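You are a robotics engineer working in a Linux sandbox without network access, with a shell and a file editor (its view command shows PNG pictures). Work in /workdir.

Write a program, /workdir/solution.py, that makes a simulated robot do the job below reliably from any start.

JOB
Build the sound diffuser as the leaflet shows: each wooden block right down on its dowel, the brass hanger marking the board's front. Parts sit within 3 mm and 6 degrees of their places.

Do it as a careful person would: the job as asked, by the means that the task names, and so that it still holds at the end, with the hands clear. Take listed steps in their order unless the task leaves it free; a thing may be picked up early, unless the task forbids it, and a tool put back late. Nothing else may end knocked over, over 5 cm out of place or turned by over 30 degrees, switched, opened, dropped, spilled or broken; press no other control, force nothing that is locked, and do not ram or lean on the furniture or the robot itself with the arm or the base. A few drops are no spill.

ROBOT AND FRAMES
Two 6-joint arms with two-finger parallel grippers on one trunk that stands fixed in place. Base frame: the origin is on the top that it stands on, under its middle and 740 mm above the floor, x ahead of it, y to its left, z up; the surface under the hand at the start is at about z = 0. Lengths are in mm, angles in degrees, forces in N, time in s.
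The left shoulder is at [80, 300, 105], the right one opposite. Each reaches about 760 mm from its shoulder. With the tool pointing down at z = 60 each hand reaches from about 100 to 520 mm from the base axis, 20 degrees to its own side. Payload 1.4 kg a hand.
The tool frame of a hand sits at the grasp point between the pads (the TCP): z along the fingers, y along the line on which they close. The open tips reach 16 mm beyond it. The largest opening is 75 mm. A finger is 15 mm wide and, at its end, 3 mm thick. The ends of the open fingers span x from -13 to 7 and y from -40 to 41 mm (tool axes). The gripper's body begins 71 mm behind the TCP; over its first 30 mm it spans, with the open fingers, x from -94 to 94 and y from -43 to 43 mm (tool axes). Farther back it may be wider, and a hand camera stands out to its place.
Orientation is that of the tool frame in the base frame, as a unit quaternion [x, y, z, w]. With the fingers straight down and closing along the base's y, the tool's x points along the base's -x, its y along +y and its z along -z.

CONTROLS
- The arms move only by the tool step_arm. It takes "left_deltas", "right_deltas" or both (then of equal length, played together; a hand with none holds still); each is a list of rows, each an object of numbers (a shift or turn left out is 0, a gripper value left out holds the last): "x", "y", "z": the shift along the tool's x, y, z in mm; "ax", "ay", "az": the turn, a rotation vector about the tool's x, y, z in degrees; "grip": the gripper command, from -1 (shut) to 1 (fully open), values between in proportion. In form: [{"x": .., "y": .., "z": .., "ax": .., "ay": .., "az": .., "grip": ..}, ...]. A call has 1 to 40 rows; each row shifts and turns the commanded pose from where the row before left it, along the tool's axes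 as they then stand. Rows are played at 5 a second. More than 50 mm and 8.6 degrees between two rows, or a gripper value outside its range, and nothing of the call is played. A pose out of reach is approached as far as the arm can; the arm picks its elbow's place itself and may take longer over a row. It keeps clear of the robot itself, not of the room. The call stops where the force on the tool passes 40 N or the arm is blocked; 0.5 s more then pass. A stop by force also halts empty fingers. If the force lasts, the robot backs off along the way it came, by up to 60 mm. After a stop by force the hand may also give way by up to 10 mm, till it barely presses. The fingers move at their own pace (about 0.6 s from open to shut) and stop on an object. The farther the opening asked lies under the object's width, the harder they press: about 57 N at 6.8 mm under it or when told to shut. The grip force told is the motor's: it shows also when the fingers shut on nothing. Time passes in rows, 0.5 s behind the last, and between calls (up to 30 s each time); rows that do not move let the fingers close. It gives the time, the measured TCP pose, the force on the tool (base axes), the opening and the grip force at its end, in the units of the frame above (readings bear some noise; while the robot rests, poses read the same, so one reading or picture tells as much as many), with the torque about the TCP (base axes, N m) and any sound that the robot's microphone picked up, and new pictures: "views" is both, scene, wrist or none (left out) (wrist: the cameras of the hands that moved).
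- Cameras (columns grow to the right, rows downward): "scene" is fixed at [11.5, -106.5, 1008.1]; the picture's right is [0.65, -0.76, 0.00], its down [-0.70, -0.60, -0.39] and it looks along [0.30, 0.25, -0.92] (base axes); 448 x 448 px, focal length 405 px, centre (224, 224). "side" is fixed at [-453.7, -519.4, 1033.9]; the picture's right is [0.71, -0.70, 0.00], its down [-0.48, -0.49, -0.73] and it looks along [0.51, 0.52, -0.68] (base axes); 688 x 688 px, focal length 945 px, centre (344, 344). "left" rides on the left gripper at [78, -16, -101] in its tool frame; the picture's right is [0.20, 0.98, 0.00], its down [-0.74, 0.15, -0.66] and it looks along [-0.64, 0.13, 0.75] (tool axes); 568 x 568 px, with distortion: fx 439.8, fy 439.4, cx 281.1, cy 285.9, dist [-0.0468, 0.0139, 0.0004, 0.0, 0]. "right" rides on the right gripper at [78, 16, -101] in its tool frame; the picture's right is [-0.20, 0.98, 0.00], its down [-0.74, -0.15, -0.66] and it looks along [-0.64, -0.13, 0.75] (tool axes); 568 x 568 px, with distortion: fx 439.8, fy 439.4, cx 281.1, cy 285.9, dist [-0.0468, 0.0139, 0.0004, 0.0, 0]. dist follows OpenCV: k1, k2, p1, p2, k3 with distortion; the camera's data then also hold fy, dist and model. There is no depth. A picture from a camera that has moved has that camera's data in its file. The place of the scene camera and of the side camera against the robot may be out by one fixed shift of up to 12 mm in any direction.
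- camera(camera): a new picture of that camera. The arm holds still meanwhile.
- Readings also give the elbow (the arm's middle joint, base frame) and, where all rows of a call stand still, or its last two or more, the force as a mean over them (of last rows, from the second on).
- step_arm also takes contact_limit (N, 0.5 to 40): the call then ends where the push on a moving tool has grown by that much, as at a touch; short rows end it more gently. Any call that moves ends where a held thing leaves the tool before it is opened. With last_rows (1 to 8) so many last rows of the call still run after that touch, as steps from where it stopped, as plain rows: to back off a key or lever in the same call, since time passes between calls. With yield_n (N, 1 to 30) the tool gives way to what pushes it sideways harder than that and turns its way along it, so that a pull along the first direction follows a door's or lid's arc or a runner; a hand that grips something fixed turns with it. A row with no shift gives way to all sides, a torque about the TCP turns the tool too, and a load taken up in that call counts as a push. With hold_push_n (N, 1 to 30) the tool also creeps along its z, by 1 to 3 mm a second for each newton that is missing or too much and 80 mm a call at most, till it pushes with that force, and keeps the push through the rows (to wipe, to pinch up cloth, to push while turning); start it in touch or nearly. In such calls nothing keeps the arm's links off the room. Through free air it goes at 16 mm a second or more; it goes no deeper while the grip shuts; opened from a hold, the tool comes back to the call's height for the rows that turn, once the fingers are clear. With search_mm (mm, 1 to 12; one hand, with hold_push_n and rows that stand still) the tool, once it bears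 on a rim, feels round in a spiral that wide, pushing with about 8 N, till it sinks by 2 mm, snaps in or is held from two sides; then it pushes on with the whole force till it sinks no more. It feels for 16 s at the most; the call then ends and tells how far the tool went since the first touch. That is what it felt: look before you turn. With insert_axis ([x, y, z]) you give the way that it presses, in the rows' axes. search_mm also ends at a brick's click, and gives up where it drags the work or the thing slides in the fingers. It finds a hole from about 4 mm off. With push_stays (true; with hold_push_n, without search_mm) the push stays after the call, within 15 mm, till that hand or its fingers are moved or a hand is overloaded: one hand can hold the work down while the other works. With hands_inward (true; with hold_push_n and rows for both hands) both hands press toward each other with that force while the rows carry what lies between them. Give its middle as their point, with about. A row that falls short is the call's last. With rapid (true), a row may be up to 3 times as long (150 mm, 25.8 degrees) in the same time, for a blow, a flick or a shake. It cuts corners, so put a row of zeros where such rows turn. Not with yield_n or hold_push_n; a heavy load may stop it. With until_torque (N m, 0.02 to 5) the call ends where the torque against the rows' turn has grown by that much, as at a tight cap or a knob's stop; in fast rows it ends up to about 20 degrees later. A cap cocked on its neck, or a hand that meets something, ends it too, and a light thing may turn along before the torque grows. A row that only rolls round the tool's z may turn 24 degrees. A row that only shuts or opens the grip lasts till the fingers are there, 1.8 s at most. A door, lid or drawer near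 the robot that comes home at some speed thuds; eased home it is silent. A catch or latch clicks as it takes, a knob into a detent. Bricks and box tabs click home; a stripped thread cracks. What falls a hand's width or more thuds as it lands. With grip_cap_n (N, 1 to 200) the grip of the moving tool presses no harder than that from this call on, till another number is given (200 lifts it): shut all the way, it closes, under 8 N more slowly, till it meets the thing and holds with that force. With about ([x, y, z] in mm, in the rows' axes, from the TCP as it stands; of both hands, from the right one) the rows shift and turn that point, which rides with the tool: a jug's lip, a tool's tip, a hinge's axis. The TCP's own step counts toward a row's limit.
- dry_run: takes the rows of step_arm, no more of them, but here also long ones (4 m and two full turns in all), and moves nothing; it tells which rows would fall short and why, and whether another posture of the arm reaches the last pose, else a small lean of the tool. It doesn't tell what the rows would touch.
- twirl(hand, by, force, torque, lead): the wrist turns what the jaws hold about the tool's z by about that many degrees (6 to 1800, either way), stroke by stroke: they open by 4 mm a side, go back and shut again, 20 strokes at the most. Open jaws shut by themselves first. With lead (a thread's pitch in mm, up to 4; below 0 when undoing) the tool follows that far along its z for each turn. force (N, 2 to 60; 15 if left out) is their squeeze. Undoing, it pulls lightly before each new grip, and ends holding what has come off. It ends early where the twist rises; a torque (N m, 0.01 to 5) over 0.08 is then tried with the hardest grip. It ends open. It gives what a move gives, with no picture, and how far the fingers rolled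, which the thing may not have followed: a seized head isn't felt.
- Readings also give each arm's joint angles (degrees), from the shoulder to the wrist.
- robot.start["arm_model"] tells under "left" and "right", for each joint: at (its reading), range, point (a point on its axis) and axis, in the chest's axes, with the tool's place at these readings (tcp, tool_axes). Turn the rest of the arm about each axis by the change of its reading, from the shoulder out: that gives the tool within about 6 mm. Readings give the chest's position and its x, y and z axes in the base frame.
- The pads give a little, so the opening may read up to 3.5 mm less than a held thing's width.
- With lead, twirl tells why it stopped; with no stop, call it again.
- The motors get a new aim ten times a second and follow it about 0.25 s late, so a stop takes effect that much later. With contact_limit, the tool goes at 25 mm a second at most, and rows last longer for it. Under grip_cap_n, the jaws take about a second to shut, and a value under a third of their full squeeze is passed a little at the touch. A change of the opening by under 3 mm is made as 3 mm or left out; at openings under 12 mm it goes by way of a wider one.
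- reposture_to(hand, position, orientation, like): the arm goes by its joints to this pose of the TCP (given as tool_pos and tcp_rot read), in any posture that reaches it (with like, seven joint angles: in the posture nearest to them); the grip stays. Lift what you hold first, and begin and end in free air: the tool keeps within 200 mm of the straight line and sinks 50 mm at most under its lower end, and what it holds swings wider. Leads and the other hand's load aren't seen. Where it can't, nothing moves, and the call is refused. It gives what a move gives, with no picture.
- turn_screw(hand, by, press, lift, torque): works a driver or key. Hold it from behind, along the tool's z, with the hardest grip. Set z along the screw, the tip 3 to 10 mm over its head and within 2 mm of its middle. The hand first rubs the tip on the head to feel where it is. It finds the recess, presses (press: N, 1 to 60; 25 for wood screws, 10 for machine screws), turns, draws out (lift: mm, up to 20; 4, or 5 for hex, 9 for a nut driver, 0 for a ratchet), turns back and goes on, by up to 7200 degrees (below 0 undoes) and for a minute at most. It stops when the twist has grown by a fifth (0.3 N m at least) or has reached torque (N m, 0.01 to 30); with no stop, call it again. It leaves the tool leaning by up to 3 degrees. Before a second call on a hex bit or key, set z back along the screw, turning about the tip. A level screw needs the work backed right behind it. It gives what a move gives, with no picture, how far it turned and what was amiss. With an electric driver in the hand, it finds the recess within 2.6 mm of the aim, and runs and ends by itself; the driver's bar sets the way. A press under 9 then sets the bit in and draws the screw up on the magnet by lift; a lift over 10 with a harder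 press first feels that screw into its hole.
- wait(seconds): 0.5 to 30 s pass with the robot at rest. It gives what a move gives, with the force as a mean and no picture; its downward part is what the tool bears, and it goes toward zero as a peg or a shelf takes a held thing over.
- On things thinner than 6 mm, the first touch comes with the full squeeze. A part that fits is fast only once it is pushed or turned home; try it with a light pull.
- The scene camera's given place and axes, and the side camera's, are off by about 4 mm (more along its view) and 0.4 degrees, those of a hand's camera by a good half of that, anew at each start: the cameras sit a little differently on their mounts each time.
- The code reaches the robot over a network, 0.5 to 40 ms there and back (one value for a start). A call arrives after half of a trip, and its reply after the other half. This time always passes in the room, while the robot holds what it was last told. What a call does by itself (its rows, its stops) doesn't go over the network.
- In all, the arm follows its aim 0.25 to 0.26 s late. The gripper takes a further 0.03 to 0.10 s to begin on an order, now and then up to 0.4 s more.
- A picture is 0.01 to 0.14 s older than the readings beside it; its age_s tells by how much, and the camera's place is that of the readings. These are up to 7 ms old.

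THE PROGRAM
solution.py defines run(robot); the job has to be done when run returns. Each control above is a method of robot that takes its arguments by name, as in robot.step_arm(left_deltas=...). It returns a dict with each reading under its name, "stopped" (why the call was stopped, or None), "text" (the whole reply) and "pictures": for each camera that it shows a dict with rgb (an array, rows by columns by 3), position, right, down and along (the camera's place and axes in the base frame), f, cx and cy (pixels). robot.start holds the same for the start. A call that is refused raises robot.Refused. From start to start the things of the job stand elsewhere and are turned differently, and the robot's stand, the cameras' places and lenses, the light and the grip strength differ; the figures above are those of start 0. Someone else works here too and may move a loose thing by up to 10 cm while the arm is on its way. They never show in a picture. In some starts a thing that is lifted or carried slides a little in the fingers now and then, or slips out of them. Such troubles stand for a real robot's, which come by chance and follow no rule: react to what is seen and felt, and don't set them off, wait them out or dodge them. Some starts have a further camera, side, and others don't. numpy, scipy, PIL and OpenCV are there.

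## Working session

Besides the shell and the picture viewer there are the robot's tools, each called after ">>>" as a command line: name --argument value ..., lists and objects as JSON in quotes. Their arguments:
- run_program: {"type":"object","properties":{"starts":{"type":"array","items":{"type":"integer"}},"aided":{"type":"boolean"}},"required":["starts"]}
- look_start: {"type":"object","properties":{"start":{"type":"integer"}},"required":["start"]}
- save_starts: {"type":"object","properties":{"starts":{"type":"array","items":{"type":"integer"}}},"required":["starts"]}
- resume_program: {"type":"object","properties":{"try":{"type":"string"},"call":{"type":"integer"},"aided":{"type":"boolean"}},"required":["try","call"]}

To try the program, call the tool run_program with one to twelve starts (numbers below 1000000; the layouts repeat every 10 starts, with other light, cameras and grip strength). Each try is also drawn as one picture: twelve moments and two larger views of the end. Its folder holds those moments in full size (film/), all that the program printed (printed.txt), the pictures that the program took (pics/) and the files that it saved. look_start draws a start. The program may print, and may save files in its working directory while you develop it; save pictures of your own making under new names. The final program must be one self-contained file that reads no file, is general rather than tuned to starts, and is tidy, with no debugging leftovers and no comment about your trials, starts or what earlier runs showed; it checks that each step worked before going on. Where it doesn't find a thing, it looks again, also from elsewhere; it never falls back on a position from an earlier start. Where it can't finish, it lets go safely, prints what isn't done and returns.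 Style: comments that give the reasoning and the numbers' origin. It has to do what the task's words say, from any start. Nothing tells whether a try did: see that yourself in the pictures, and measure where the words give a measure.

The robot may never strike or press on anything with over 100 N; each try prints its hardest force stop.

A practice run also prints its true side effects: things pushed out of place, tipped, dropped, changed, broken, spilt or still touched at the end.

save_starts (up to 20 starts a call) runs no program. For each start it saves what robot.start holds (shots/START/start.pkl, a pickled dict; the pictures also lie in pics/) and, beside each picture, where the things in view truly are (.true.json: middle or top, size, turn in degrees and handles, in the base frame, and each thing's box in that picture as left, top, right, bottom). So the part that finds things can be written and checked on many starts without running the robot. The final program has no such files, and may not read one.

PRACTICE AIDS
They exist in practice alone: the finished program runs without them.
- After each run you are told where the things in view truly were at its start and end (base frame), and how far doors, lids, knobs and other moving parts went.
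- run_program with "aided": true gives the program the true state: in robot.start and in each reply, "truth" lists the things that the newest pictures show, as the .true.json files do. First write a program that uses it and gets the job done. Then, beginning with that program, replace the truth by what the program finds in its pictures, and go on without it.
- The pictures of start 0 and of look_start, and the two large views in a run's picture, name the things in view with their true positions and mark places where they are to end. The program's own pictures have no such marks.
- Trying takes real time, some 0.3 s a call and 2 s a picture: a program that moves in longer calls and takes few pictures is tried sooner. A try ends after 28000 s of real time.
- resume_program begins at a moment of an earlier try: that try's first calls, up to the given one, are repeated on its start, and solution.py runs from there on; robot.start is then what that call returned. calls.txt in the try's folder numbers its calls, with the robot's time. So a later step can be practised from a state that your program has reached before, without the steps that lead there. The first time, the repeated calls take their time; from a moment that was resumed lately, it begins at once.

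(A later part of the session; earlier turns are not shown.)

>>> run_program --starts '[5,6,8,10,11,15,22,23,24,27,29,30]' --aided true

```text
start 5: the program ran to its end; ended at 803 s after 516 calls; force stops 0; side effects: none; picture: runs/009_start5/film.png
truly, at the start (base frame, mm): diffuser board middle [363.0, 38.0, 16.0], turned -90.0 degrees; white diffuser block middle [203.0, 132.0, 13.0], turned -123.0 degrees; white diffuser block middle [241.0, -108.0, 13.0], turned -94.0 degrees; white diffuser block middle [197.0, 225.0, 13.0], turned -64.0 degrees; red diffuser block middle [134.0, -48.0, 24.0], turned -57.0 degrees; white diffuser block middle [303.0, 178.0, 13.0], turned -91.0 degrees; red diffuser block middle [221.0, 8.0, 24.0], turned 31.0 degrees; blue diffuser block middle [300.0, 234.0, 34.0], turned -82.0 degrees; red diffuser block middle [320.0, -103.0, 24.0], turned -66.0 degrees; blue diffuser block middle [373.0, 170.0, 34.0], turned -88.0 degrees; black diffuser block middle [384.0, -98.0, 45.0], turned -78.0 degrees; blue diffuser block middle [408.0, 264.0, 34.0], turned -121.0 degrees; black diffuser block middle [381.0, -208.0, 45.0], turned -71.0 degrees; blue diffuser block middle [462.0, 204.0, 34.0], turned -87.0 degrees; black diffuser block middle [452.0, -138.0, 45.0], turned -84.0 degrees; orange knob middle [415.0, 360.0, 9.0], turned -180.0 degrees
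truly, at the end (base frame, mm): diffuser board middle [365.0, 33.0, 16.0], turned -93.0 degrees; white diffuser block middle [397.0, 86.0, 31.0], turned -92.0 degrees; white diffuser block middle [357.0, 15.0, 31.0], turned -93.0 degrees; white diffuser block middle [323.0, 53.0, 31.0], turned -93.0 degrees; red diffuser block middle [319.0, -19.0, 42.0], turned -3.0 degrees; white diffuser block middle [427.0, -25.0, 31.0], turned -1.0 degrees; red diffuser block middle [360.0, 88.0, 42.0], turned -2.0 degrees; blue diffuser block middle [355.0, -21.0, 52.0], turned 87.0 degrees; red diffuser block middle [431.0, 48.0, 42.0], turned -5.0 degrees; blue diffuser block middle [429.0, 11.0, 52.0], turned -95.0 degrees; black diffuser block middle [359.0, 51.0, 63.0], turned 87.0 degrees; blue diffuser block middle [321.0, 17.0, 52.0], turned 88.0 degrees; black diffuser block middle [433.0, 84.0, 63.0], turned -93.0 degrees; blue diffuser block middle [395.0, 50.0, 52.0], turned -93.0 degrees; black diffuser block middle [391.0, -23.0, 63.0], turned -93.0 degrees; white piano key middle [309.0, 423.0, 8.0], turned -90.0 degrees
#69 Looking again: the block does not go right down
#145 Looking again: things are not as they were
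#150 Looking again: things are not as they were
#155 Looking again: things are not as they were
#265 Looking again: the block is not seen in the fingers
#312 Looking again: the board is not seen where it was
#416 Looking again: the blue block is not where it was
#421 Looking again: things are not as they were
#516 Done: every block is on its dowel.

start 6: the program ran to its end; ended at 571 s after 385 calls; force stops 0; side effects: none; picture: runs/009_start6/film.png
truly, at the start (base frame, mm): diffuser board middle [288.0, 48.0, 16.0], turned -86.0 degrees; white diffuser block middle [140.0, 154.0, 13.0], turned -79.0 degrees; white diffuser block middle [129.0, -23.0, 13.0], turned -113.0 degrees; white diffuser block middle [192.0, 237.0, 13.0], turned -92.0 degrees; red diffuser block middle [96.0, -83.0, 24.0], turned -83.0 degrees; white diffuser block middle [207.0, 180.0, 13.0], turned -114.0 degrees; red diffuser block middle [252.0, -105.0, 24.0], turned -67.0 degrees; blue diffuser block middle [279.0, 250.0, 34.0], turned -71.0 degrees; red diffuser block middle [344.0, -160.0, 24.0], turned -93.0 degrees; blue diffuser block middle [329.0, 187.0, 34.0], turned -93.0 degrees; black diffuser block middle [343.0, -100.0, 45.0], turned -33.0 degrees; blue diffuser block middle [344.0, 271.0, 34.0], turned -105.0 degrees; black diffuser block middle [406.0, -168.0, 45.0], turned -79.0 degrees; blue diffuser block middle [426.0, 86.0, 34.0], turned -80.0 degrees; black diffuser block middle [412.0, -80.0, 45.0], turned -73.0 degrees; orange knob middle [365.0, 360.0, 9.0], turned -180.0 degrees
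truly, at the end (base frame, mm): diffuser board middle [288.0, 48.0, 16.0], turned -86.0 degrees; white diffuser block middle [243.0, 63.0, 31.0], turned -86.0 degrees; white diffuser block middle [282.0, 30.0, 31.0], turned -86.0 degrees; white diffuser block middle [356.0, -2.0, 31.0], turned 4.0 degrees; red diffuser block middle [352.0, 70.0, 42.0], turned 4.0 degrees; white diffuser block middle [314.0, 104.0, 31.0], turned -87.0 degrees; red diffuser block middle [248.0, -9.0, 42.0], turned -86.0 degrees; blue diffuser block middle [354.0, 34.0, 52.0], turned 4.0 degrees; red diffuser block middle [278.0, 102.0, 42.0], turned -86.0 degrees; blue diffuser block middle [246.0, 27.0, 52.0], turned -176.0 degrees; black diffuser block middle [279.0, 66.0, 63.0], turned 4.0 degrees; blue diffuser block middle [316.0, 68.0, 52.0], turned -176.0 degrees; black diffuser block middle [320.0, -4.0, 63.0], turned -86.0 degrees; blue diffuser block middle [284.0, -7.0, 52.0], turned 94.0 degrees; black diffuser block middle [350.0, 106.0, 63.0], turned -176.0 degrees; white piano key middle [254.0, 372.0, 8.0], turned -89.0 degrees
#385 Done: every block is on its dowel.

start 8: the program ran to its end; ended at 606 s after 393 calls; force stops 0; side effects: none; picture: runs/009_start8/film.png
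truly, at the start (base frame, mm): diffuser board middle [296.0, 41.0, 16.0], turned -86.0 degrees; white diffuser block middle [200.0, 180.0, 13.0], turned -103.0 degrees; white diffuser block middle [249.0, -120.0, 13.0], turned -81.0 degrees; white diffuser block middle [265.0, 188.0, 13.0], turned -80.0 degrees; red diffuser block middle [126.0, -76.0, 24.0], turned -113.0 degrees; white diffuser block middle [371.0, 176.0, 13.0], turned 109.0 degrees; red diffuser block middle [319.0, -105.0, 24.0], turned -20.0 degrees; blue diffuser block middle [323.0, 236.0, 34.0], turned -104.0 degrees; red diffuser block middle [367.0, -184.0, 24.0], turned -58.0 degrees; blue diffuser block middle [464.0, 97.0, 34.0], turned -95.0 degrees; black diffuser block middle [389.0, -105.0, 45.0], turned -106.0 degrees; blue diffuser block middle [414.0, 247.0, 34.0], turned -97.0 degrees; black diffuser block middle [449.0, -163.0, 45.0], turned -115.0 degrees; blue diffuser block middle [438.0, 171.0, 34.0], turned 111.0 degrees; black diffuser block middle [488.0, -37.0, 45.0], turned -108.0 degrees; orange knob middle [415.0, 360.0, 9.0], turned -180.0 degrees
truly, at the end (base frame, mm): diffuser board middle [296.0, 41.0, 16.0], turned -86.0 degrees; white diffuser block middle [291.0, 22.0, 31.0], turned -86.0 degrees; white diffuser block middle [252.0, 56.0, 31.0], turned -85.0 degrees; white diffuser block middle [322.0, 97.0, 31.0], turned -176.0 degrees; red diffuser block middle [257.0, -17.0, 42.0], turned 4.0 degrees; white diffuser block middle [366.0, -9.0, 31.0], turned 94.0 degrees; red diffuser block middle [286.0, 94.0, 42.0], turned 4.0 degrees; blue diffuser block middle [363.0, 28.0, 52.0], turned -176.0 degrees; red diffuser block middle [361.0, 64.0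, 42.0], turned 4.0 degrees; blue diffuser block middle [324.0, 61.0, 52.0], turned -86.0 degrees; black diffuser block middle [357.0, 100.0, 63.0], turned -176.0 degrees; blue diffuser block middle [293.0, -14.0, 52.0], turned 95.0 degrees; black diffuser block middle [329.0, -11.0, 63.0], turned -176.0 degrees; blue diffuser block middle [254.0, 19.0, 52.0], turned 4.0 degrees; black diffuser block middle [288.0, 58.0, 63.0], turned -176.0 degrees; white piano key middle [304.0, 372.0, 8.0], turned -89.0 degrees
#393 Done: every block is on its dowel.

start 10: the program ran to its end; ended at 614 s after 408 calls; force stops 0; side effects: none; picture: runs/009_start10/film.png
truly, at the start (base frame, mm): diffuser board middle [327.0, 102.0, 16.0], turned -92.0 degrees; white diffuser block middle [221.0, 234.0, 13.0], turned -77.0 degrees; white diffuser block middle [321.0, -105.0, 13.0], turned -80.0 degrees; white diffuser block middle [146.0, 224.0, 13.0], turned -73.0 degrees; red diffuser block middle [159.0, -12.0, 24.0], turned -94.0 degrees; white diffuser block middle [315.0, 224.0, 13.0], turned -93.0 degrees; red diffuser block middle [312.0, -30.0, 24.0], turned -108.0 degrees; blue diffuser block middle [299.0, 285.0, 34.0], turned -76.0 degrees; red diffuser block middle [181.0, -68.0, 24.0], turned -93.0 degrees; blue diffuser block middle [385.0, 221.0, 34.0], turned -90.0 degrees; black diffuser block middle [376.0, -47.0, 45.0], turned -111.0 degrees; blue diffuser block middle [412.0, 322.0, 34.0], turned -63.0 degrees; black diffuser block middle [387.0, -121.0, 45.0], turned -110.0 degrees; blue diffuser block middle [448.0, 246.0, 34.0], turned -81.0 degrees; black diffuser block middle [455.0, -70.0, 45.0], turned -78.0 degrees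; orange knob middle [415.0, 410.0, 9.0], turned -180.0 degrees
truly, at the end (base frame, mm): diffuser board middle [327.0, 102.0, 16.0], turned -92.0 degrees; white diffuser block middle [319.0, 84.0, 31.0], turned 178.0 degrees; white diffuser block middle [284.0, 122.0, 31.0], turned -92.0 degrees; white diffuser block middle [358.0, 156.0, 31.0], turned -92.0 degrees; red diffuser block middle [281.0, 49.0, 42.0], turned -2.0 degrees; white diffuser block middle [390.0, 45.0, 31.0], turned 88.0 degrees; red diffuser block middle [321.0, 157.0, 42.0], turned -1.0 degrees; blue diffuser block middle [357.0, 120.0, 52.0], turned -92.0 degrees; red diffuser block middle [393.0, 118.0, 42.0], turned -92.0 degrees; blue diffuser block middle [317.0, 48.0, 52.0], turned -92.0 degrees; black diffuser block middle [354.0, 47.0, 63.0], turned -92.0 degrees; blue diffuser block middle [282.0, 86.0, 52.0], turned 178.0 degrees; black diffuser block middle [394.0, 154.0, 63.0], turned 178.0 degrees; blue diffuser block middle [391.0, 82.0, 52.0], turned -92.0 degrees; black diffuser block middle [320.0, 120.0, 63.0], turned -2.0 degrees; white piano key middle [307.0, 371.0, 8.0], turned -91.0 degrees
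#36 Looking again: the white block is not where it was
#57 Looking again: things are not as they were
#139 Looking again: things are not as they were
#408 Done: every block is on its dowel.

start 11: the program ran to its end; ended at 574 s after 380 calls; force stops 0; side effects: none; picture: runs/009_start11/film.png
truly, at the start (base frame, mm): diffuser board middle [368.0, 74.0, 16.0], turned -96.0 degrees; white diffuser block middle [222.0, 121.0, 13.0], turned -65.0 degrees; white diffuser block middle [138.0, 47.0, 13.0], turned -126.0 degrees; white diffuser block middle [184.0, 249.0, 13.0], turned -100.0 degrees; red diffuser block middle [167.0, -32.0, 24.0], turned -110.0 degrees; white diffuser block middle [275.0, 210.0, 13.0], turned -65.0 degrees; red diffuser block middle [332.0, -57.0, 24.0], turned -94.0 degrees; blue diffuser block middle [320.0, 290.0, 34.0], turned -78.0 degrees; red diffuser block middle [262.0, -119.0, 24.0], turned -64.0 degrees; blue diffuser block middle [378.0, 226.0, 34.0], turned -106.0 degrees; black diffuser block middle [400.0, -63.0, 45.0], turned -95.0 degrees; blue diffuser block middle [447.0, 287.0, 34.0], turned -112.0 degrees; black diffuser block middle [385.0, -124.0, 45.0], turned -79.0 degrees; blue diffuser block middle [455.0, 221.0, 34.0], turned -92.0 degrees; black diffuser block middle [456.0, -105.0, 45.0], turned -91.0 degrees; orange knob middle [415.0, 410.0, 9.0], turned -180.0 degrees
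truly, at the end (base frame, mm): diffuser board middle [368.0, 74.0, 16.0], turned -96.0 degrees; white diffuser block middle [359.0, 57.0, 31.0], turned -96.0 degrees; white diffuser block middle [427.0, 13.0, 31.0], turned -6.0 degrees; white diffuser block middle [403.0, 125.0, 31.0], turned 84.0 degrees; red diffuser block middle [367.0, 129.0, 42.0], turned -6.0 degrees; white diffuser block middle [327.0, 97.0, 31.0], turned -6.0 degrees; red diffuser block middle [319.0, 25.0, 42.0], turned 83.0 degrees; blue diffuser block middle [431.0, 49.0, 52.0], turned -96.0 degrees; red diffuser block middle [435.0, 85.0, 42.0], turned -6.0 degrees; blue diffuser block middle [355.0, 21.0, 52.0], turned -96.0 degrees; black diffuser block middle [439.0, 121.0, 63.0], turned -97.0 degrees; blue diffuser block middle [323.0, 61.0, 52.0], turned 173.0 degrees; black diffuser block middle [363.0, 93.0, 63.0], turned -96.0 degrees; blue diffuser block middle [399.0, 89.0, 52.0], turned -96.0 degrees; black diffuser block middle [391.0, 17.0, 63.0], turned 174.0 degrees; white piano key middle [304.0, 422.0, 8.0], turned -89.0 degrees
#36 Looking again: things are not as they were
#380 Done: every block is on its dowel.

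start 15: the program ran to its end; ended at 601 s after 390 calls; force stops 0; side effects: none; picture: runs/009_start15/film.png
truly, at the start (base frame, mm): diffuser board middle [363.0, 38.0, 16.0], turned -90.0 degrees; white diffuser block middle [203.0, 132.0, 13.0], turned -123.0 degrees; white diffuser block middle [241.0, -108.0, 13.0], turned -94.0 degrees; white diffuser block middle [197.0, 225.0, 13.0], turned -64.0 degrees; red diffuser block middle [134.0, -48.0, 24.0], turned -57.0 degrees; white diffuser block middle [303.0, 178.0, 13.0], turned -91.0 degrees; red diffuser block middle [221.0, 8.0, 24.0], turned 31.0 degrees; blue diffuser block middle [300.0, 234.0, 34.0], turned -82.0 degrees; red diffuser block middle [320.0, -103.0, 24.0], turned -66.0 degrees; blue diffuser block middle [373.0, 170.0, 34.0], turned -88.0 degrees; black diffuser block middle [384.0, -98.0, 45.0], turned -78.0 degrees; blue diffuser block middle [408.0, 264.0, 34.0], turned -121.0 degrees; black diffuser block middle [381.0, -208.0, 45.0], turned -71.0 degrees; blue diffuser block middle [462.0, 204.0, 34.0], turned -87.0 degrees; black diffuser block middle [452.0, -138.0, 45.0], turned -84.0 degrees; orange knob middle [415.0, 360.0, 9.0], turned -180.0 degrees
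truly, at the end (base frame, mm): diffuser board middle [363.0, 38.0, 16.0], turned -90.0 degrees; white diffuser block middle [392.0, 93.0, 31.0], turned -92.0 degrees; white diffuser block middle [356.0, 20.0, 31.0], turned -90.0 degrees; white diffuser block middle [319.0, 56.0, 31.0], turned -90.0 degrees; red diffuser block middle [320.0, -17.0, 42.0], turned 0.0 degrees; white diffuser block middle [428.0, -16.0, 31.0], turned -90.0 degrees; red diffuser block middle [356.0, 93.0, 42.0], turned 0.0 degrees; blue diffuser block middle [356.0, -17.0, 52.0], turned -90.0 degrees; red diffuser block middle [428.0, 56.0, 42.0], turned 0.0 degrees; blue diffuser block middle [428.0, 20.0, 52.0], turned -90.0 degrees; black diffuser block middle [428.0, 93.0, 63.0], turned -90.0 degrees; blue diffuser block middle [320.0, 20.0, 52.0], turned 90.0 degrees; black diffuser block middle [356.0, 56.0, 63.0], turned -90.0 degrees; blue diffuser block middle [392.0, 56.0, 52.0], turned -90.0 degrees; black diffuser block middle [392.0, -16.0, 63.0], turned -90.0 degrees; white piano key middle [304.0, 372.0, 8.0], turned -89.0 degrees
#58 Looking again: the fingers met something on the way down
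#390 Done: every block is on its dowel.

start 22: the program ran to its end; ended at 666 s after 426 calls; force stops 0; side effects: none; picture: runs/009_start22/film.png
truly, at the start (base frame, mm): diffuser board middle [376.0, 98.0, 16.0], turned -95.0 degrees; white diffuser block middle [260.0, 233.0, 13.0], turned -91.0 degrees; white diffuser block middle [160.0, 62.0, 13.0], turned -158.0 degrees; white diffuser block middle [178.0, 196.0, 13.0], turned -52.0 degrees; red diffuser block middle [153.0, -9.0, 24.0], turned -90.0 degrees; white diffuser block middle [315.0, 221.0, 13.0], turned -87.0 degrees; red diffuser block middle [320.0, -36.0, 24.0], turned -104.0 degrees; blue diffuser block middle [331.0, 274.0, 34.0], turned -99.0 degrees; red diffuser block middle [297.0, -120.0, 24.0], turned -67.0 degrees; blue diffuser block middle [396.0, 236.0, 34.0], turned -97.0 degrees; black diffuser block middle [375.0, -66.0, 45.0], turned -87.0 degrees; blue diffuser block middle [441.0, 320.0, 34.0], turned -124.0 degrees; black diffuser block middle [385.0, -163.0, 45.0], turned -113.0 degrees; blue diffuser block middle [460.0, 238.0, 34.0], turned -87.0 degrees; black diffuser block middle [437.0, -102.0, 45.0], turned -104.0 degrees; orange knob middle [415.0, 410.0, 9.0], turned -180.0 degrees
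truly, at the end (base frame, mm): diffuser board middle [377.0, 98.0, 16.0], turned -95.0 degrees; white diffuser block middle [410.0, 149.0, 31.0], turned -5.0 degrees; white diffuser block middle [368.0, 80.0, 31.0], turned 175.0 degrees; white diffuser block middle [335.0, 119.0, 31.0], turned 85.0 degrees; red diffuser block middle [444.0, 111.0, 42.0], turned 85.0 degrees; white diffuser block middle [437.0, 38.0, 31.0], turned -95.0 degrees; red diffuser block middle [374.0, 153.0, 42.0], turned -95.0 degrees; blue diffuser block middle [365.0, 44.0, 52.0], turned 175.0 degrees; red diffuser block middle [329.0, 47.0, 42.0], turned -95.0 degrees; blue diffuser block middle [440.0, 74.0, 52.0], turned -95.0 degrees; black diffuser block middle [401.0, 41.0, 63.0], turned -95.0 degrees; blue diffuser block middle [332.0, 83.0, 52.0], turned 85.0 degrees; black diffuser block middle [371.0, 116.0, 63.0], turned 175.0 degrees; blue diffuser block middle [407.0, 113.0, 52.0], turned -95.0 degrees; black diffuser block middle [446.0, 146.0, 63.0], turned -95.0 degrees; white piano key middle [307.0, 371.0, 8.0], turned -91.0 degrees
#120 Looking again: the red block is not where it was
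#125 Looking again: things are not as they were
#150 Looking again: things are not as they were
#155 Looking again: things are not as they were
#183 Looking again: things are not as they were
#188 Looking again: things are not as they were
#193 Looking again: things are not as they were
#426 Done: every block is on its dowel.

start 23: the program ran to its end; ended at 605 s after 383 calls; force stops 0; side effects: none; picture: runs/009_start23/film.png
truly, at the start (base frame, mm): diffuser board middle [311.0, 87.0, 16.0], turned -93.0 degrees; white diffuser block middle [207.0, 224.0, 13.0], turned -88.0 degrees; white diffuser block middle [160.0, -4.0, 13.0], turned -110.0 degrees; white diffuser block middle [114.0, 155.0, 13.0], turned -128.0 degrees; red diffuser block middle [161.0, -72.0, 24.0], turned -74.0 degrees; white diffuser block middle [265.0, 232.0, 13.0], turned -79.0 degrees; red diffuser block middle [303.0, -53.0, 24.0], turned -97.0 degrees; blue diffuser block middle [328.0, 313.0, 34.0], turned -98.0 degrees; red diffuser block middle [311.0, -162.0, 24.0], turned -99.0 degrees; blue diffuser block middle [388.0, 211.0, 34.0], turned -99.0 degrees; black diffuser block middle [380.0, -37.0, 45.0], turned -97.0 degrees; blue diffuser block middle [428.0, 306.0, 34.0], turned -67.0 degrees; black diffuser block middle [384.0, -151.0, 45.0], turned -86.0 degrees; blue diffuser block middle [443.0, 211.0, 34.0], turned -86.0 degrees; black diffuser block middle [458.0, 20.0, 45.0], turned -100.0 degrees; orange knob middle [415.0, 410.0, 9.0], turned -180.0 degrees
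truly, at the end (base frame, mm): diffuser board middle [311.0, 87.0, 16.0], turned -93.0 degrees; white diffuser block middle [343.0, 139.0, 31.0], turned -93.0 degrees; white diffuser block middle [268.0, 107.0, 31.0], turned -3.0 degrees; white diffuser block middle [303.0, 69.0, 31.0], turned -3.0 degrees; red diffuser block middle [377.0, 101.0, 42.0], turned -93.0 degrees; white diffuser block middle [373.0, 29.0, 31.0], turned 176.0 degrees; red diffuser block middle [264.0, 35.0, 42.0], turned -4.0 degrees; blue diffuser block middle [375.0, 65.0, 52.0], turned -93.0 degrees; red diffuser block middle [307.0, 142.0, 42.0], turned -4.0 degrees; blue diffuser block middle [341.0, 103.0, 52.0], turned -94.0 degrees; black diffuser block middle [305.0, 105.0, 63.0], turned 177.0 degrees; blue diffuser block middle [267.0, 72.0, 52.0], turned 176.0 degrees; black diffuser block middle [337.0, 31.0, 63.0], turned -94.0 degrees; blue diffuser block middle [301.0, 33.0, 52.0], turned -93.0 degrees; black diffuser block middle [379.0, 137.0, 63.0], turned 176.0 degrees; white piano key middle [304.0, 422.0, 8.0], turned -89.0 degrees
#87 Looking again: things are not as they were
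#187 Looking again: the red block is not where it was
#383 Done: every block is on its dowel.

start 24: the program ran to its end; ended at 1002 s after 505 calls; force stops 0; side effects: none; picture: runs/009_start24/film.png
truly, at the start (base frame, mm): diffuser board middle [349.0, 94.0, 16.0], turned -89.0 degrees; white diffuser block middle [227.0, 212.0, 13.0], turned -83.0 degrees; white diffuser block middle [215.0, -39.0, 13.0], turned -90.0 degrees; white diffuser block middle [237.0, 306.0, 13.0], turned -77.0 degrees; red diffuser block middle [150.0, -73.0, 24.0], turned -95.0 degrees; white diffuser block middle [283.0, 222.0, 13.0], turned -81.0 degrees; red diffuser block middle [311.0, -51.0, 24.0], turned -85.0 degrees; blue diffuser block middle [314.0, 297.0, 34.0], turned -86.0 degrees; red diffuser block middle [272.0, -125.0, 24.0], turned -99.0 degrees; blue diffuser block middle [404.0, 227.0, 34.0], turned -90.0 degrees; black diffuser block middle [383.0, -54.0, 45.0], turned -70.0 degrees; blue diffuser block middle [418.0, 289.0, 34.0], turned -69.0 degrees; black diffuser block middle [395.0, -138.0, 45.0], turned -64.0 degrees; blue diffuser block middle [459.0, 231.0, 34.0], turned -89.0 degrees; black diffuser block middle [453.0, -31.0, 45.0], turned -125.0 degrees; orange knob middle [415.0, 410.0, 9.0], turned -180.0 degrees
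truly, at the end (base frame, mm): diffuser board middle [349.0, 94.0, 16.0], turned -89.0 degrees; white diffuser block middle [342.0, 76.0, 31.0], turned -179.0 degrees; white diffuser block middle [377.0, 149.0, 31.0], turned -89.0 degrees; white diffuser block middle [305.0, 112.0, 31.0], turned -89.0 degrees; red diffuser block middle [414.0, 113.0, 42.0], turned 91.0 degrees; white diffuser block middle [414.0, 41.0, 31.0], turned -89.0 degrees; red diffuser block middle [306.0, 39.0, 42.0], turned 1.0 degrees; blue diffuser block middle [414.0, 77.0, 52.0], turned -179.0 degrees; red diffuser block middle [341.0, 149.0, 42.0], turned 1.0 degrees; blue diffuser block middle [378.0, 113.0, 52.0], turned -89.0 degrees; black diffuser block middle [161.0, 199.0, 18.0], turned 7.0 degrees; blue diffuser block middle [305.0, 75.0, 52.0], turned -89.0 degrees; black diffuser block middle [413.0, 149.0, 63.0], turned -89.0 degrees; blue diffuser block middle [342.0, 40.0, 52.0], turned -89.0 degrees; black diffuser block middle [341.0, 112.0, 63.0], turned 1.0 degrees; white piano key middle [307.0, 371.0, 8.0], turned -91.0 degrees
#36 Looking again: things are not as they were
#341 Looking again: the block slipped out of the fingers
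#346 Looking again: the black block is not where it was
#355 Looking again: the fingers did not close on the block
#364 Looking again: the fingers did not close on the block
#375 Looking again: the black block is not where it was
#379 Looking again: the black block is not where it was
#383 Looking again: the black block is not where it was
#387 Looking again: the black block is not where it was
#426 Looking again: the black block is not where it was
#430 Looking again: the black block is not where it was
#434 Looking again: the black block is not where it was
#438 Looking again: the black block is not where it was
#446 Looking again: no black block is found
#450 Looking again: the black block is not where it was
#459 Looking again: the fingers did not close on the block
#464 Looking again: the black block is not where it was
#472 Looking again: no black block is found
#476 Looking again: the black block is not where it was
#480 Looking again: the black block is not where it was
#484 Looking again: the black block is not where it was
#492 Looking again: no black block is found
#496 Looking again: the black block is not where it was
#500 Looking again: the black block is not where it was
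#504 Looking again: the black block is not where it was
#505 Not done: blocks still to be placed: 1 black

start 27: the program ran to its end; ended at 692 s after 438 calls; force stops 0; side effects: none; picture: runs/009_start27/film.png
truly, at the start (base frame, mm): diffuser board middle [379.0, 83.0, 16.0], turned -96.0 degrees; white diffuser block middle [210.0, 231.0, 13.0], turned -107.0 degrees; white diffuser block middle [312.0, -107.0, 13.0], turned -92.0 degrees; white diffuser block middle [157.0, 164.0, 13.0], turned -63.0 degrees; red diffuser block middle [126.0, -37.0, 24.0], turned -54.0 degrees; white diffuser block middle [234.0, 96.0, 13.0], turned -96.0 degrees; red diffuser block middle [311.0, -41.0, 24.0], turned -90.0 degrees; blue diffuser block middle [310.0, 313.0, 34.0], turned -85.0 degrees; red diffuser block middle [329.0, -166.0, 24.0], turned -127.0 degrees; blue diffuser block middle [369.0, 222.0, 34.0], turned -81.0 degrees; black diffuser block middle [383.0, -54.0, 45.0], turned -91.0 degrees; blue diffuser block middle [411.0, 306.0, 34.0], turned -88.0 degrees; black diffuser block middle [423.0, -145.0, 45.0], turned -74.0 degrees; blue diffuser block middle [479.0, 250.0, 34.0], turned -77.0 degrees; black diffuser block middle [466.0, -59.0, 45.0], turned -103.0 degrees; orange knob middle [415.0, 410.0, 9.0], turned -180.0 degrees
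truly, at the end (base frame, mm): diffuser board middle [379.0, 83.0, 16.0], turned -96.0 degrees; white diffuser block middle [338.0, 105.0, 31.0], turned -6.0 degrees; white diffuser block middle [439.0, 22.0, 31.0], turned -5.0 degrees; white diffuser block middle [413.0, 134.0, 31.0], turned -6.0 degrees; red diffuser block middle [377.0, 138.0, 42.0], turned 85.0 degrees; white diffuser block middle [370.0, 65.0, 31.0], turned -6.0 degrees; red diffuser block middle [331.0, 33.0, 42.0], turned 175.0 degrees; blue diffuser block middle [442.0, 58.0, 52.0], turned -6.0 degrees; red diffuser block middle [446.0, 94.0, 42.0], turned 174.0 degrees; blue diffuser block middle [334.0, 69.0, 52.0], turned 175.0 degrees; black diffuser block middle [403.0, 25.0, 63.0], turned -95.0 degrees; blue diffuser block middle [367.0, 30.0, 52.0], turned -95.0 degrees; black diffuser block middle [449.0, 131.0, 63.0], turned 84.0 degrees; blue diffuser block middle [410.0, 98.0, 52.0], turned -95.0 degrees; black diffuser block middle [374.0, 102.0, 63.0], turned -6.0 degrees; white piano key middle [304.0, 422.0, 8.0], turned -89.0 degrees
#48 Looking again: the fingers met something on the way down
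#76 Looking again: the fingers met something on the way down
#112 Looking again: things are not as they were
#438 Done: every block is on its dowel.

start 29: the program ran to its end; ended at 528 s after 344 calls; force stops 0; side effects: none; picture: runs/009_start29/film.png
truly, at the start (base frame, mm): diffuser board middle [366.0, 84.0, 16.0], turned -87.0 degrees; white diffuser block middle [248.0, 236.0, 13.0], turned -96.0 degrees; white diffuser block middle [210.0, -14.0, 13.0], turned -72.0 degrees; white diffuser block middle [118.0, 167.0, 13.0], turned -52.0 degrees; red diffuser block middle [128.0, -52.0, 24.0], turned -75.0 degrees; white diffuser block middle [214.0, 164.0, 13.0], turned -99.0 degrees; red diffuser block middle [181.0, 89.0, 24.0], turned -60.0 degrees; blue diffuser block middle [328.0, 288.0, 34.0], turned -84.0 degrees; red diffuser block middle [305.0, -150.0, 24.0], turned -86.0 degrees; blue diffuser block middle [391.0, 225.0, 34.0], turned -100.0 degrees; black diffuser block middle [390.0, -48.0, 45.0], turned -96.0 degrees; blue diffuser block middle [420.0, 332.0, 34.0], turned -117.0 degrees; black diffuser block middle [493.0, -116.0, 45.0], turned -105.0 degrees; blue diffuser block middle [449.0, 272.0, 34.0], turned -79.0 degrees; black diffuser block middle [371.0, -103.0, 45.0], turned -82.0 degrees; orange knob middle [415.0, 410.0, 9.0], turned -180.0 degrees
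truly, at the end (base frame, mm): diffuser board middle [366.0, 84.0, 16.0], turned -87.0 degrees; white diffuser block middle [322.0, 100.0, 31.0], turned 3.0 degrees; white diffuser block middle [360.0, 66.0, 31.0], turned -87.0 degrees; white diffuser block middle [434.0, 33.0, 31.0], turned 3.0 degrees; red diffuser block middle [325.0, 28.0, 42.0], turned 2.0 degrees; white diffuser block middle [393.0, 140.0, 31.0], turned -87.0 degrees; red diffuser block middle [431.0, 106.0, 42.0], turned 3.0 degrees; blue diffuser block middle [362.0, 30.0, 52.0], turned -87.0 degrees; red diffuser block middle [356.0, 139.0, 42.0], turned -88.0 degrees; blue diffuser block middle [432.0, 70.0, 52.0], turned 3.0 degrees; black diffuser block middle [358.0, 102.0, 63.0], turned -178.0 degrees; blue diffuser block middle [324.0, 64.0, 52.0], turned 92.0 degrees; black diffuser block middle [398.0, 32.0, 63.0], turned -177.0 degrees; blue diffuser block middle [395.0, 104.0, 52.0], turned -88.0 degrees; black diffuser block middle [429.0, 142.0, 63.0], turned 2.0 degrees; white piano key middle [307.0, 371.0, 8.0], turned -91.0 degrees
#19 Looking again: the white block is not where it was
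#344 Done: every block is on its dowel.

start 30: the program ran to its end; ended at 1125 s after 631 calls; force stops 0; side effects: none; picture: runs/009_start30/film.png
truly, at the start (base frame, mm): diffuser board middle [327.0, 102.0, 16.0], turned -92.0 degrees; white diffuser block middle [221.0, 234.0, 13.0], turned -77.0 degrees; white diffuser block middle [321.0, -105.0, 13.0], turned -80.0 degrees; white diffuser block middle [146.0, 224.0, 13.0], turned -73.0 degrees; red diffuser block middle [159.0, -12.0, 24.0], turned -94.0 degrees; white diffuser block middle [315.0, 224.0, 13.0], turned -93.0 degrees; red diffuser block middle [312.0, -30.0, 24.0], turned -108.0 degrees; blue diffuser block middle [299.0, 285.0, 34.0], turned -76.0 degrees; red diffuser block middle [181.0, -68.0, 24.0], turned -93.0 degrees; blue diffuser block middle [385.0, 221.0, 34.0], turned -90.0 degrees; black diffuser block middle [376.0, -47.0, 45.0], turned -111.0 degrees; blue diffuser block middle [412.0, 322.0, 34.0], turned -63.0 degrees; black diffuser block middle [387.0, -121.0, 45.0], turned -110.0 degrees; blue diffuser block middle [448.0, 246.0, 34.0], turned -81.0 degrees; black diffuser block middle [455.0, -70.0, 45.0], turned -78.0 degrees; orange knob middle [415.0, 410.0, 9.0], turned -180.0 degrees
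truly, at the end (base frame, mm): diffuser board middle [327.0, 102.0, 16.0], turned -92.0 degrees; white diffuser block middle [284.0, 122.0, 31.0], turned -92.0 degrees; white diffuser block middle [358.0, 156.0, 31.0], turned -2.0 degrees; white diffuser block middle [319.0, 84.0, 31.0], turned -92.0 degrees; red diffuser block middle [393.0, 118.0, 42.0], turned 87.0 degrees; white diffuser block middle [390.0, 45.0, 31.0], turned 178.0 degrees; red diffuser block middle [322.0, 157.0, 42.0], turned -2.0 degrees; blue diffuser block middle [391.0, 82.0, 52.0], turned -93.0 degrees; red diffuser block middle [282.0, 49.0, 42.0], turned -2.0 degrees; blue diffuser block middle [356.0, 120.0, 52.0], turned -92.0 degrees; black diffuser block middle [120.0, -82.0, 18.0], turned -142.0 degrees; blue diffuser block middle [282.0, 85.0, 52.0], turned 178.0 degrees; black diffuser block middle [394.0, 154.0, 63.0], turned 178.0 degrees; blue diffuser block middle [317.0, 48.0, 52.0], turned -93.0 degrees; black diffuser block middle [353.0, 47.0, 63.0], turned -92.0 degrees; white piano key middle [304.0, 422.0, 8.0], turned -89.0 degrees
#34 Looking again: things are not as they were
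#56 Looking again: things are not as they were
#136 Looking again: things are not as they were
#324 Looking again: the block slipped out of the fingers
#380 Looking again: the black block is not where it was
#384 Looking again: the black block is not where it was
#388 Looking again: the black block is not where it was
#392 Looking again: the black block is not where it was
#406 Looking again: the left hand does not see the board
#420 Looking again: the left hand does not see the board
#434 Looking again: the left hand does not see the board
#448 Looking again: the left hand does not see the board
#462 Looking again: the left hand does not see the board
#476 Looking again: the left hand does not see the board
#490 Looking again: the left hand does not see the board
#504 Looking again: the left hand does not see the board
#518 Looking again: the left hand does not see the board
#532 Looking again: the left hand does not see the board
#546 Looking again: the left hand does not see the board
#560 Looking again: the left hand does not see the board
#574 Looking again: the left hand does not see the board
#588 Looking again: the left hand does not see the board
#602 Looking again: the left hand does not see the board
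#616 Looking again: the left hand does not see the board
#630 Looking again: the left hand does not see the board
#631 Not done: blocks still to be placed: 1 black
```

```bash
cd /workdir/runs; grep -H "LOST\|NO BOARD" 009_*/trace.txt | sed 's/009_start//; s/\/trace.txt//' | grep -v "^24:  #\(3[4-9]\|4\|5\)\|^30:  #\(3[3-9]\|4\|5\|6\)" | sed 's/check .* LOST/check LOST/; s/jump \[[^]]*\]//' | cut -c1-170; echo; for s in 24 30; do grep -B4 -A7 "slipped" 009_start$s/trace.txt | cut -c1-200; done
```

```text
10:  #3 check _584/0.16 NO BOARD
10:  #57 check LOST white[311. 228.  13.] 
10:  #139 check LOST blue[443. 250.  34.] 
11:  #3 check _536/0.17 NO BOARD
11:  #36 check LOST blue[313. 294.  34.] 
15:  #3 check _536/0.17 NO BOARD
22:  #3 check _536/0.21 NO BOARD
22:  #120 look 415 0.63 fits 1  LOST red[151.   6.  23.]
22:  #122 check LOST red[ 95. -26.  24.] 
22:  #125 check LOST black[436. -89.  44.] 
22:  #150 check LOST black[436. -89.  45.] 
22:  #155 check LOST black[435. -89.  44.] 
22:  #183 check LOST black[435. -89.  45.] 
22:  #188 check LOST black[435. -89.  45.] 
22:  #193 check LOST black[435. -89.  45.] 
23:  #3 check _536/0.20 NO BOARD
23:  #87 check LOST blue[329. 314.  34.] 
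24:  #3 check _536/0.17 NO BOARD
27:  #3 check _584/0.18 NO BOARD
27:  #112 check LOST blue[315. 313.  34.] 
29:  #3 check _584/0.20 NO BOARD
30:  #3 check _584/0.17 NO BOARD
30:  #136 check LOST blue[442. 246.  34.] 
5:  #3 check _536/0.15 NO BOARD
5:  #145 check LOST blue[451. 201.  34.] 
5:  #150 check LOST blue[452. 202.  34.] 
5:  #155 check LOST blue[452. 202.  34.] 
6:  #3 check _584/0.21 NO BOARD
8:  #3 check _584/0.21 NO BOARD

  #338 t525.1 l n2 [155.9 126.5  93.9] F [ 0.8 -1.5  2.7] w 50.2 {'contact_limit': 18.0}  
  #339 t525.8 l n1 [155.6 127.2  93.2] F [-0.3 -1.1 -1.4] w 50.2   
  #340 t527.3 l n1 [155.7 127.1  93.1] F [0.9 0.  0.7] w 34.3   
  #341 t529.3 l n21 [156.5 129.4 194.4] F [0.2 0.3 0.1] w 0.0  stopped in row 5 (left hand): the held thing left the tool; the comman 
>>> Looking again: the block slipped out of the fingers
  #342 t530.2 l n1 [156.4 129.3 194.4] F [ 0.4  0.1 -0.2] w 12.0   
  #343 t534.8 l n20 [277.9 389.  156.5] F [-3.1 -3.1 -2.1] w 12.0   
  #344 check _1002/0.81 a111/0.86 
  #344 search 2.5s ['black[382.  50.  63.]'] all
MOVE black[382.  50.  63.] left lean 16 lift 46 ease 9 15 [200.  -20.   44.5] cpu 1.1
  #345 t542.4 l n14 [375.3  38.6 145.4] F [-5.5  5.  -3.5] w 50.0   
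  #346 look 273 0.76 fits 1 jump [-0.3  0.2 -0.3  0.1  0.1 -0.1]
  #321 t502.8 l n1 [ 160.5 -151.9   83.1] F [ 0.3 -1.6  0.7] w 50.2   
  #322 t503.6 l n1 [ 161.4 -151.8   85.9] F [ 0.7 -4.   0.4] w 50.2   
  #323 t505.0 l n1 [ 160.5 -151.6   86.3] F [ 0.4 -1.  -0.4] w 34.2   
  #324 t507.3 l n19 [ 189.6 -133.3  189.9] F [-0.2 -0.2 -0.1] w 0.0  stopped in row 6 (left hand): the held thing left the tool; the comman 
>>> Looking again: the block slipped out of the fingers
  #325 t508.2 l n1 [ 189.7 -133.   189.9] F [-0.5  0.3 -0.9] w 12.2   
  #326 t513.2 l n22 [288.6 398.9 153.7] F [2.1 0.8 0.9] w 12.2   
  #327 check _1045/0.77 a111/0.92 a111/0.75 
  #327 search 1.5s ['black[ 35. 231.  44.]'] all
MOVE black[451. -70.  44.] right lean 32 lift 46 ease 15 12 (1, 3) cpu 1.9
  #328 t520.6 r n14 [450.1 -72.6 125.5] F [3.6 2.  1.8] w 49.9   
  #329 look 66 0.87 fits 1 jump [-0.7  0.5  0.1  0.1  0.1  0.1]
```

```bash
cd /workdir/runs; rm -f ../tmp/a.png; python3 - <<'E'
import cv2,numpy as np
L=[(10,57),(10,139),(11,36),(22,125),(23,87),(5,145)]
ims=[]
for s,n in L:
    im=cv2.imread(f'009_start{s}/look{n:03d}.jpg')[130:650,180:700].copy();cv2.putText(im,f'{s}#{n}',(5,20),0,.7,(255,255,255),2);ims.append(im)
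cv2.imwrite('../tmp/a.png',np.vstack([np.hstack(ims[:3]),np.hstack(ims[3:])]))
E
for a in 10:57 10:139 11:36 22:125 23:87 5:145; do grep -h "#${a#*:} check" 009_start${a%:*}/trace.txt; done
```

```text
  #57 check _222/0.68 d0/0.00 d80/0.82 d81/0.79 u96/0.91 u86/0.92 u96/0.75 u96/0.86 i0/0.00 i42/0.30 a48/0.90 a0/0.00 a0/0.00 LOST white[311. 228.  13.] 
  #139 check _723/0.68 d81/0.84 d81/0.79 u0/0.00 u26/0.40 a111/0.89 a111/0.81 i0/0.00 u96/0.89 u96/0.80 a111/0.88 d81/0.82 LOST blue[443. 250.  34.] 
  #36 check _738/0.78 d81/0.96 d81/0.92 d81/0.80 u96/0.92 u80/0.35 u96/0.87 u96/0.91 i66/0.87 i0/0.00 i18/0.84 a105/0.94 a111/0.87 a111/0.80 LOST blue[313. 294.  34.] 
  #125 check _862/0.77 d0/0.00 d35/0.91 u96/0.92 u96/0.89 a79/0.33 a0/0.00 a9/0.71 u96/0.85 u96/0.89 d81/0.91 LOST black[436. -89.  44.] 
  #87 check _546/0.73 d81/0.88 d81/0.85 d81/0.77 u96/0.89 u70/0.36 u0/0.00 u18/0.95 i0/0.00 a111/0.88 a0/0.00 a111/0.83 LOST blue[329. 314.  34.] 
  #145 check _728/0.73 d62/0.87 d81/0.84 d81/0.85 u0/0.00 u89/0.29 i0/0.00 a111/0.92 a111/0.82 u96/0.69 u96/0.74 a111/0.87 LOST blue[451. 201.  34.] 
```

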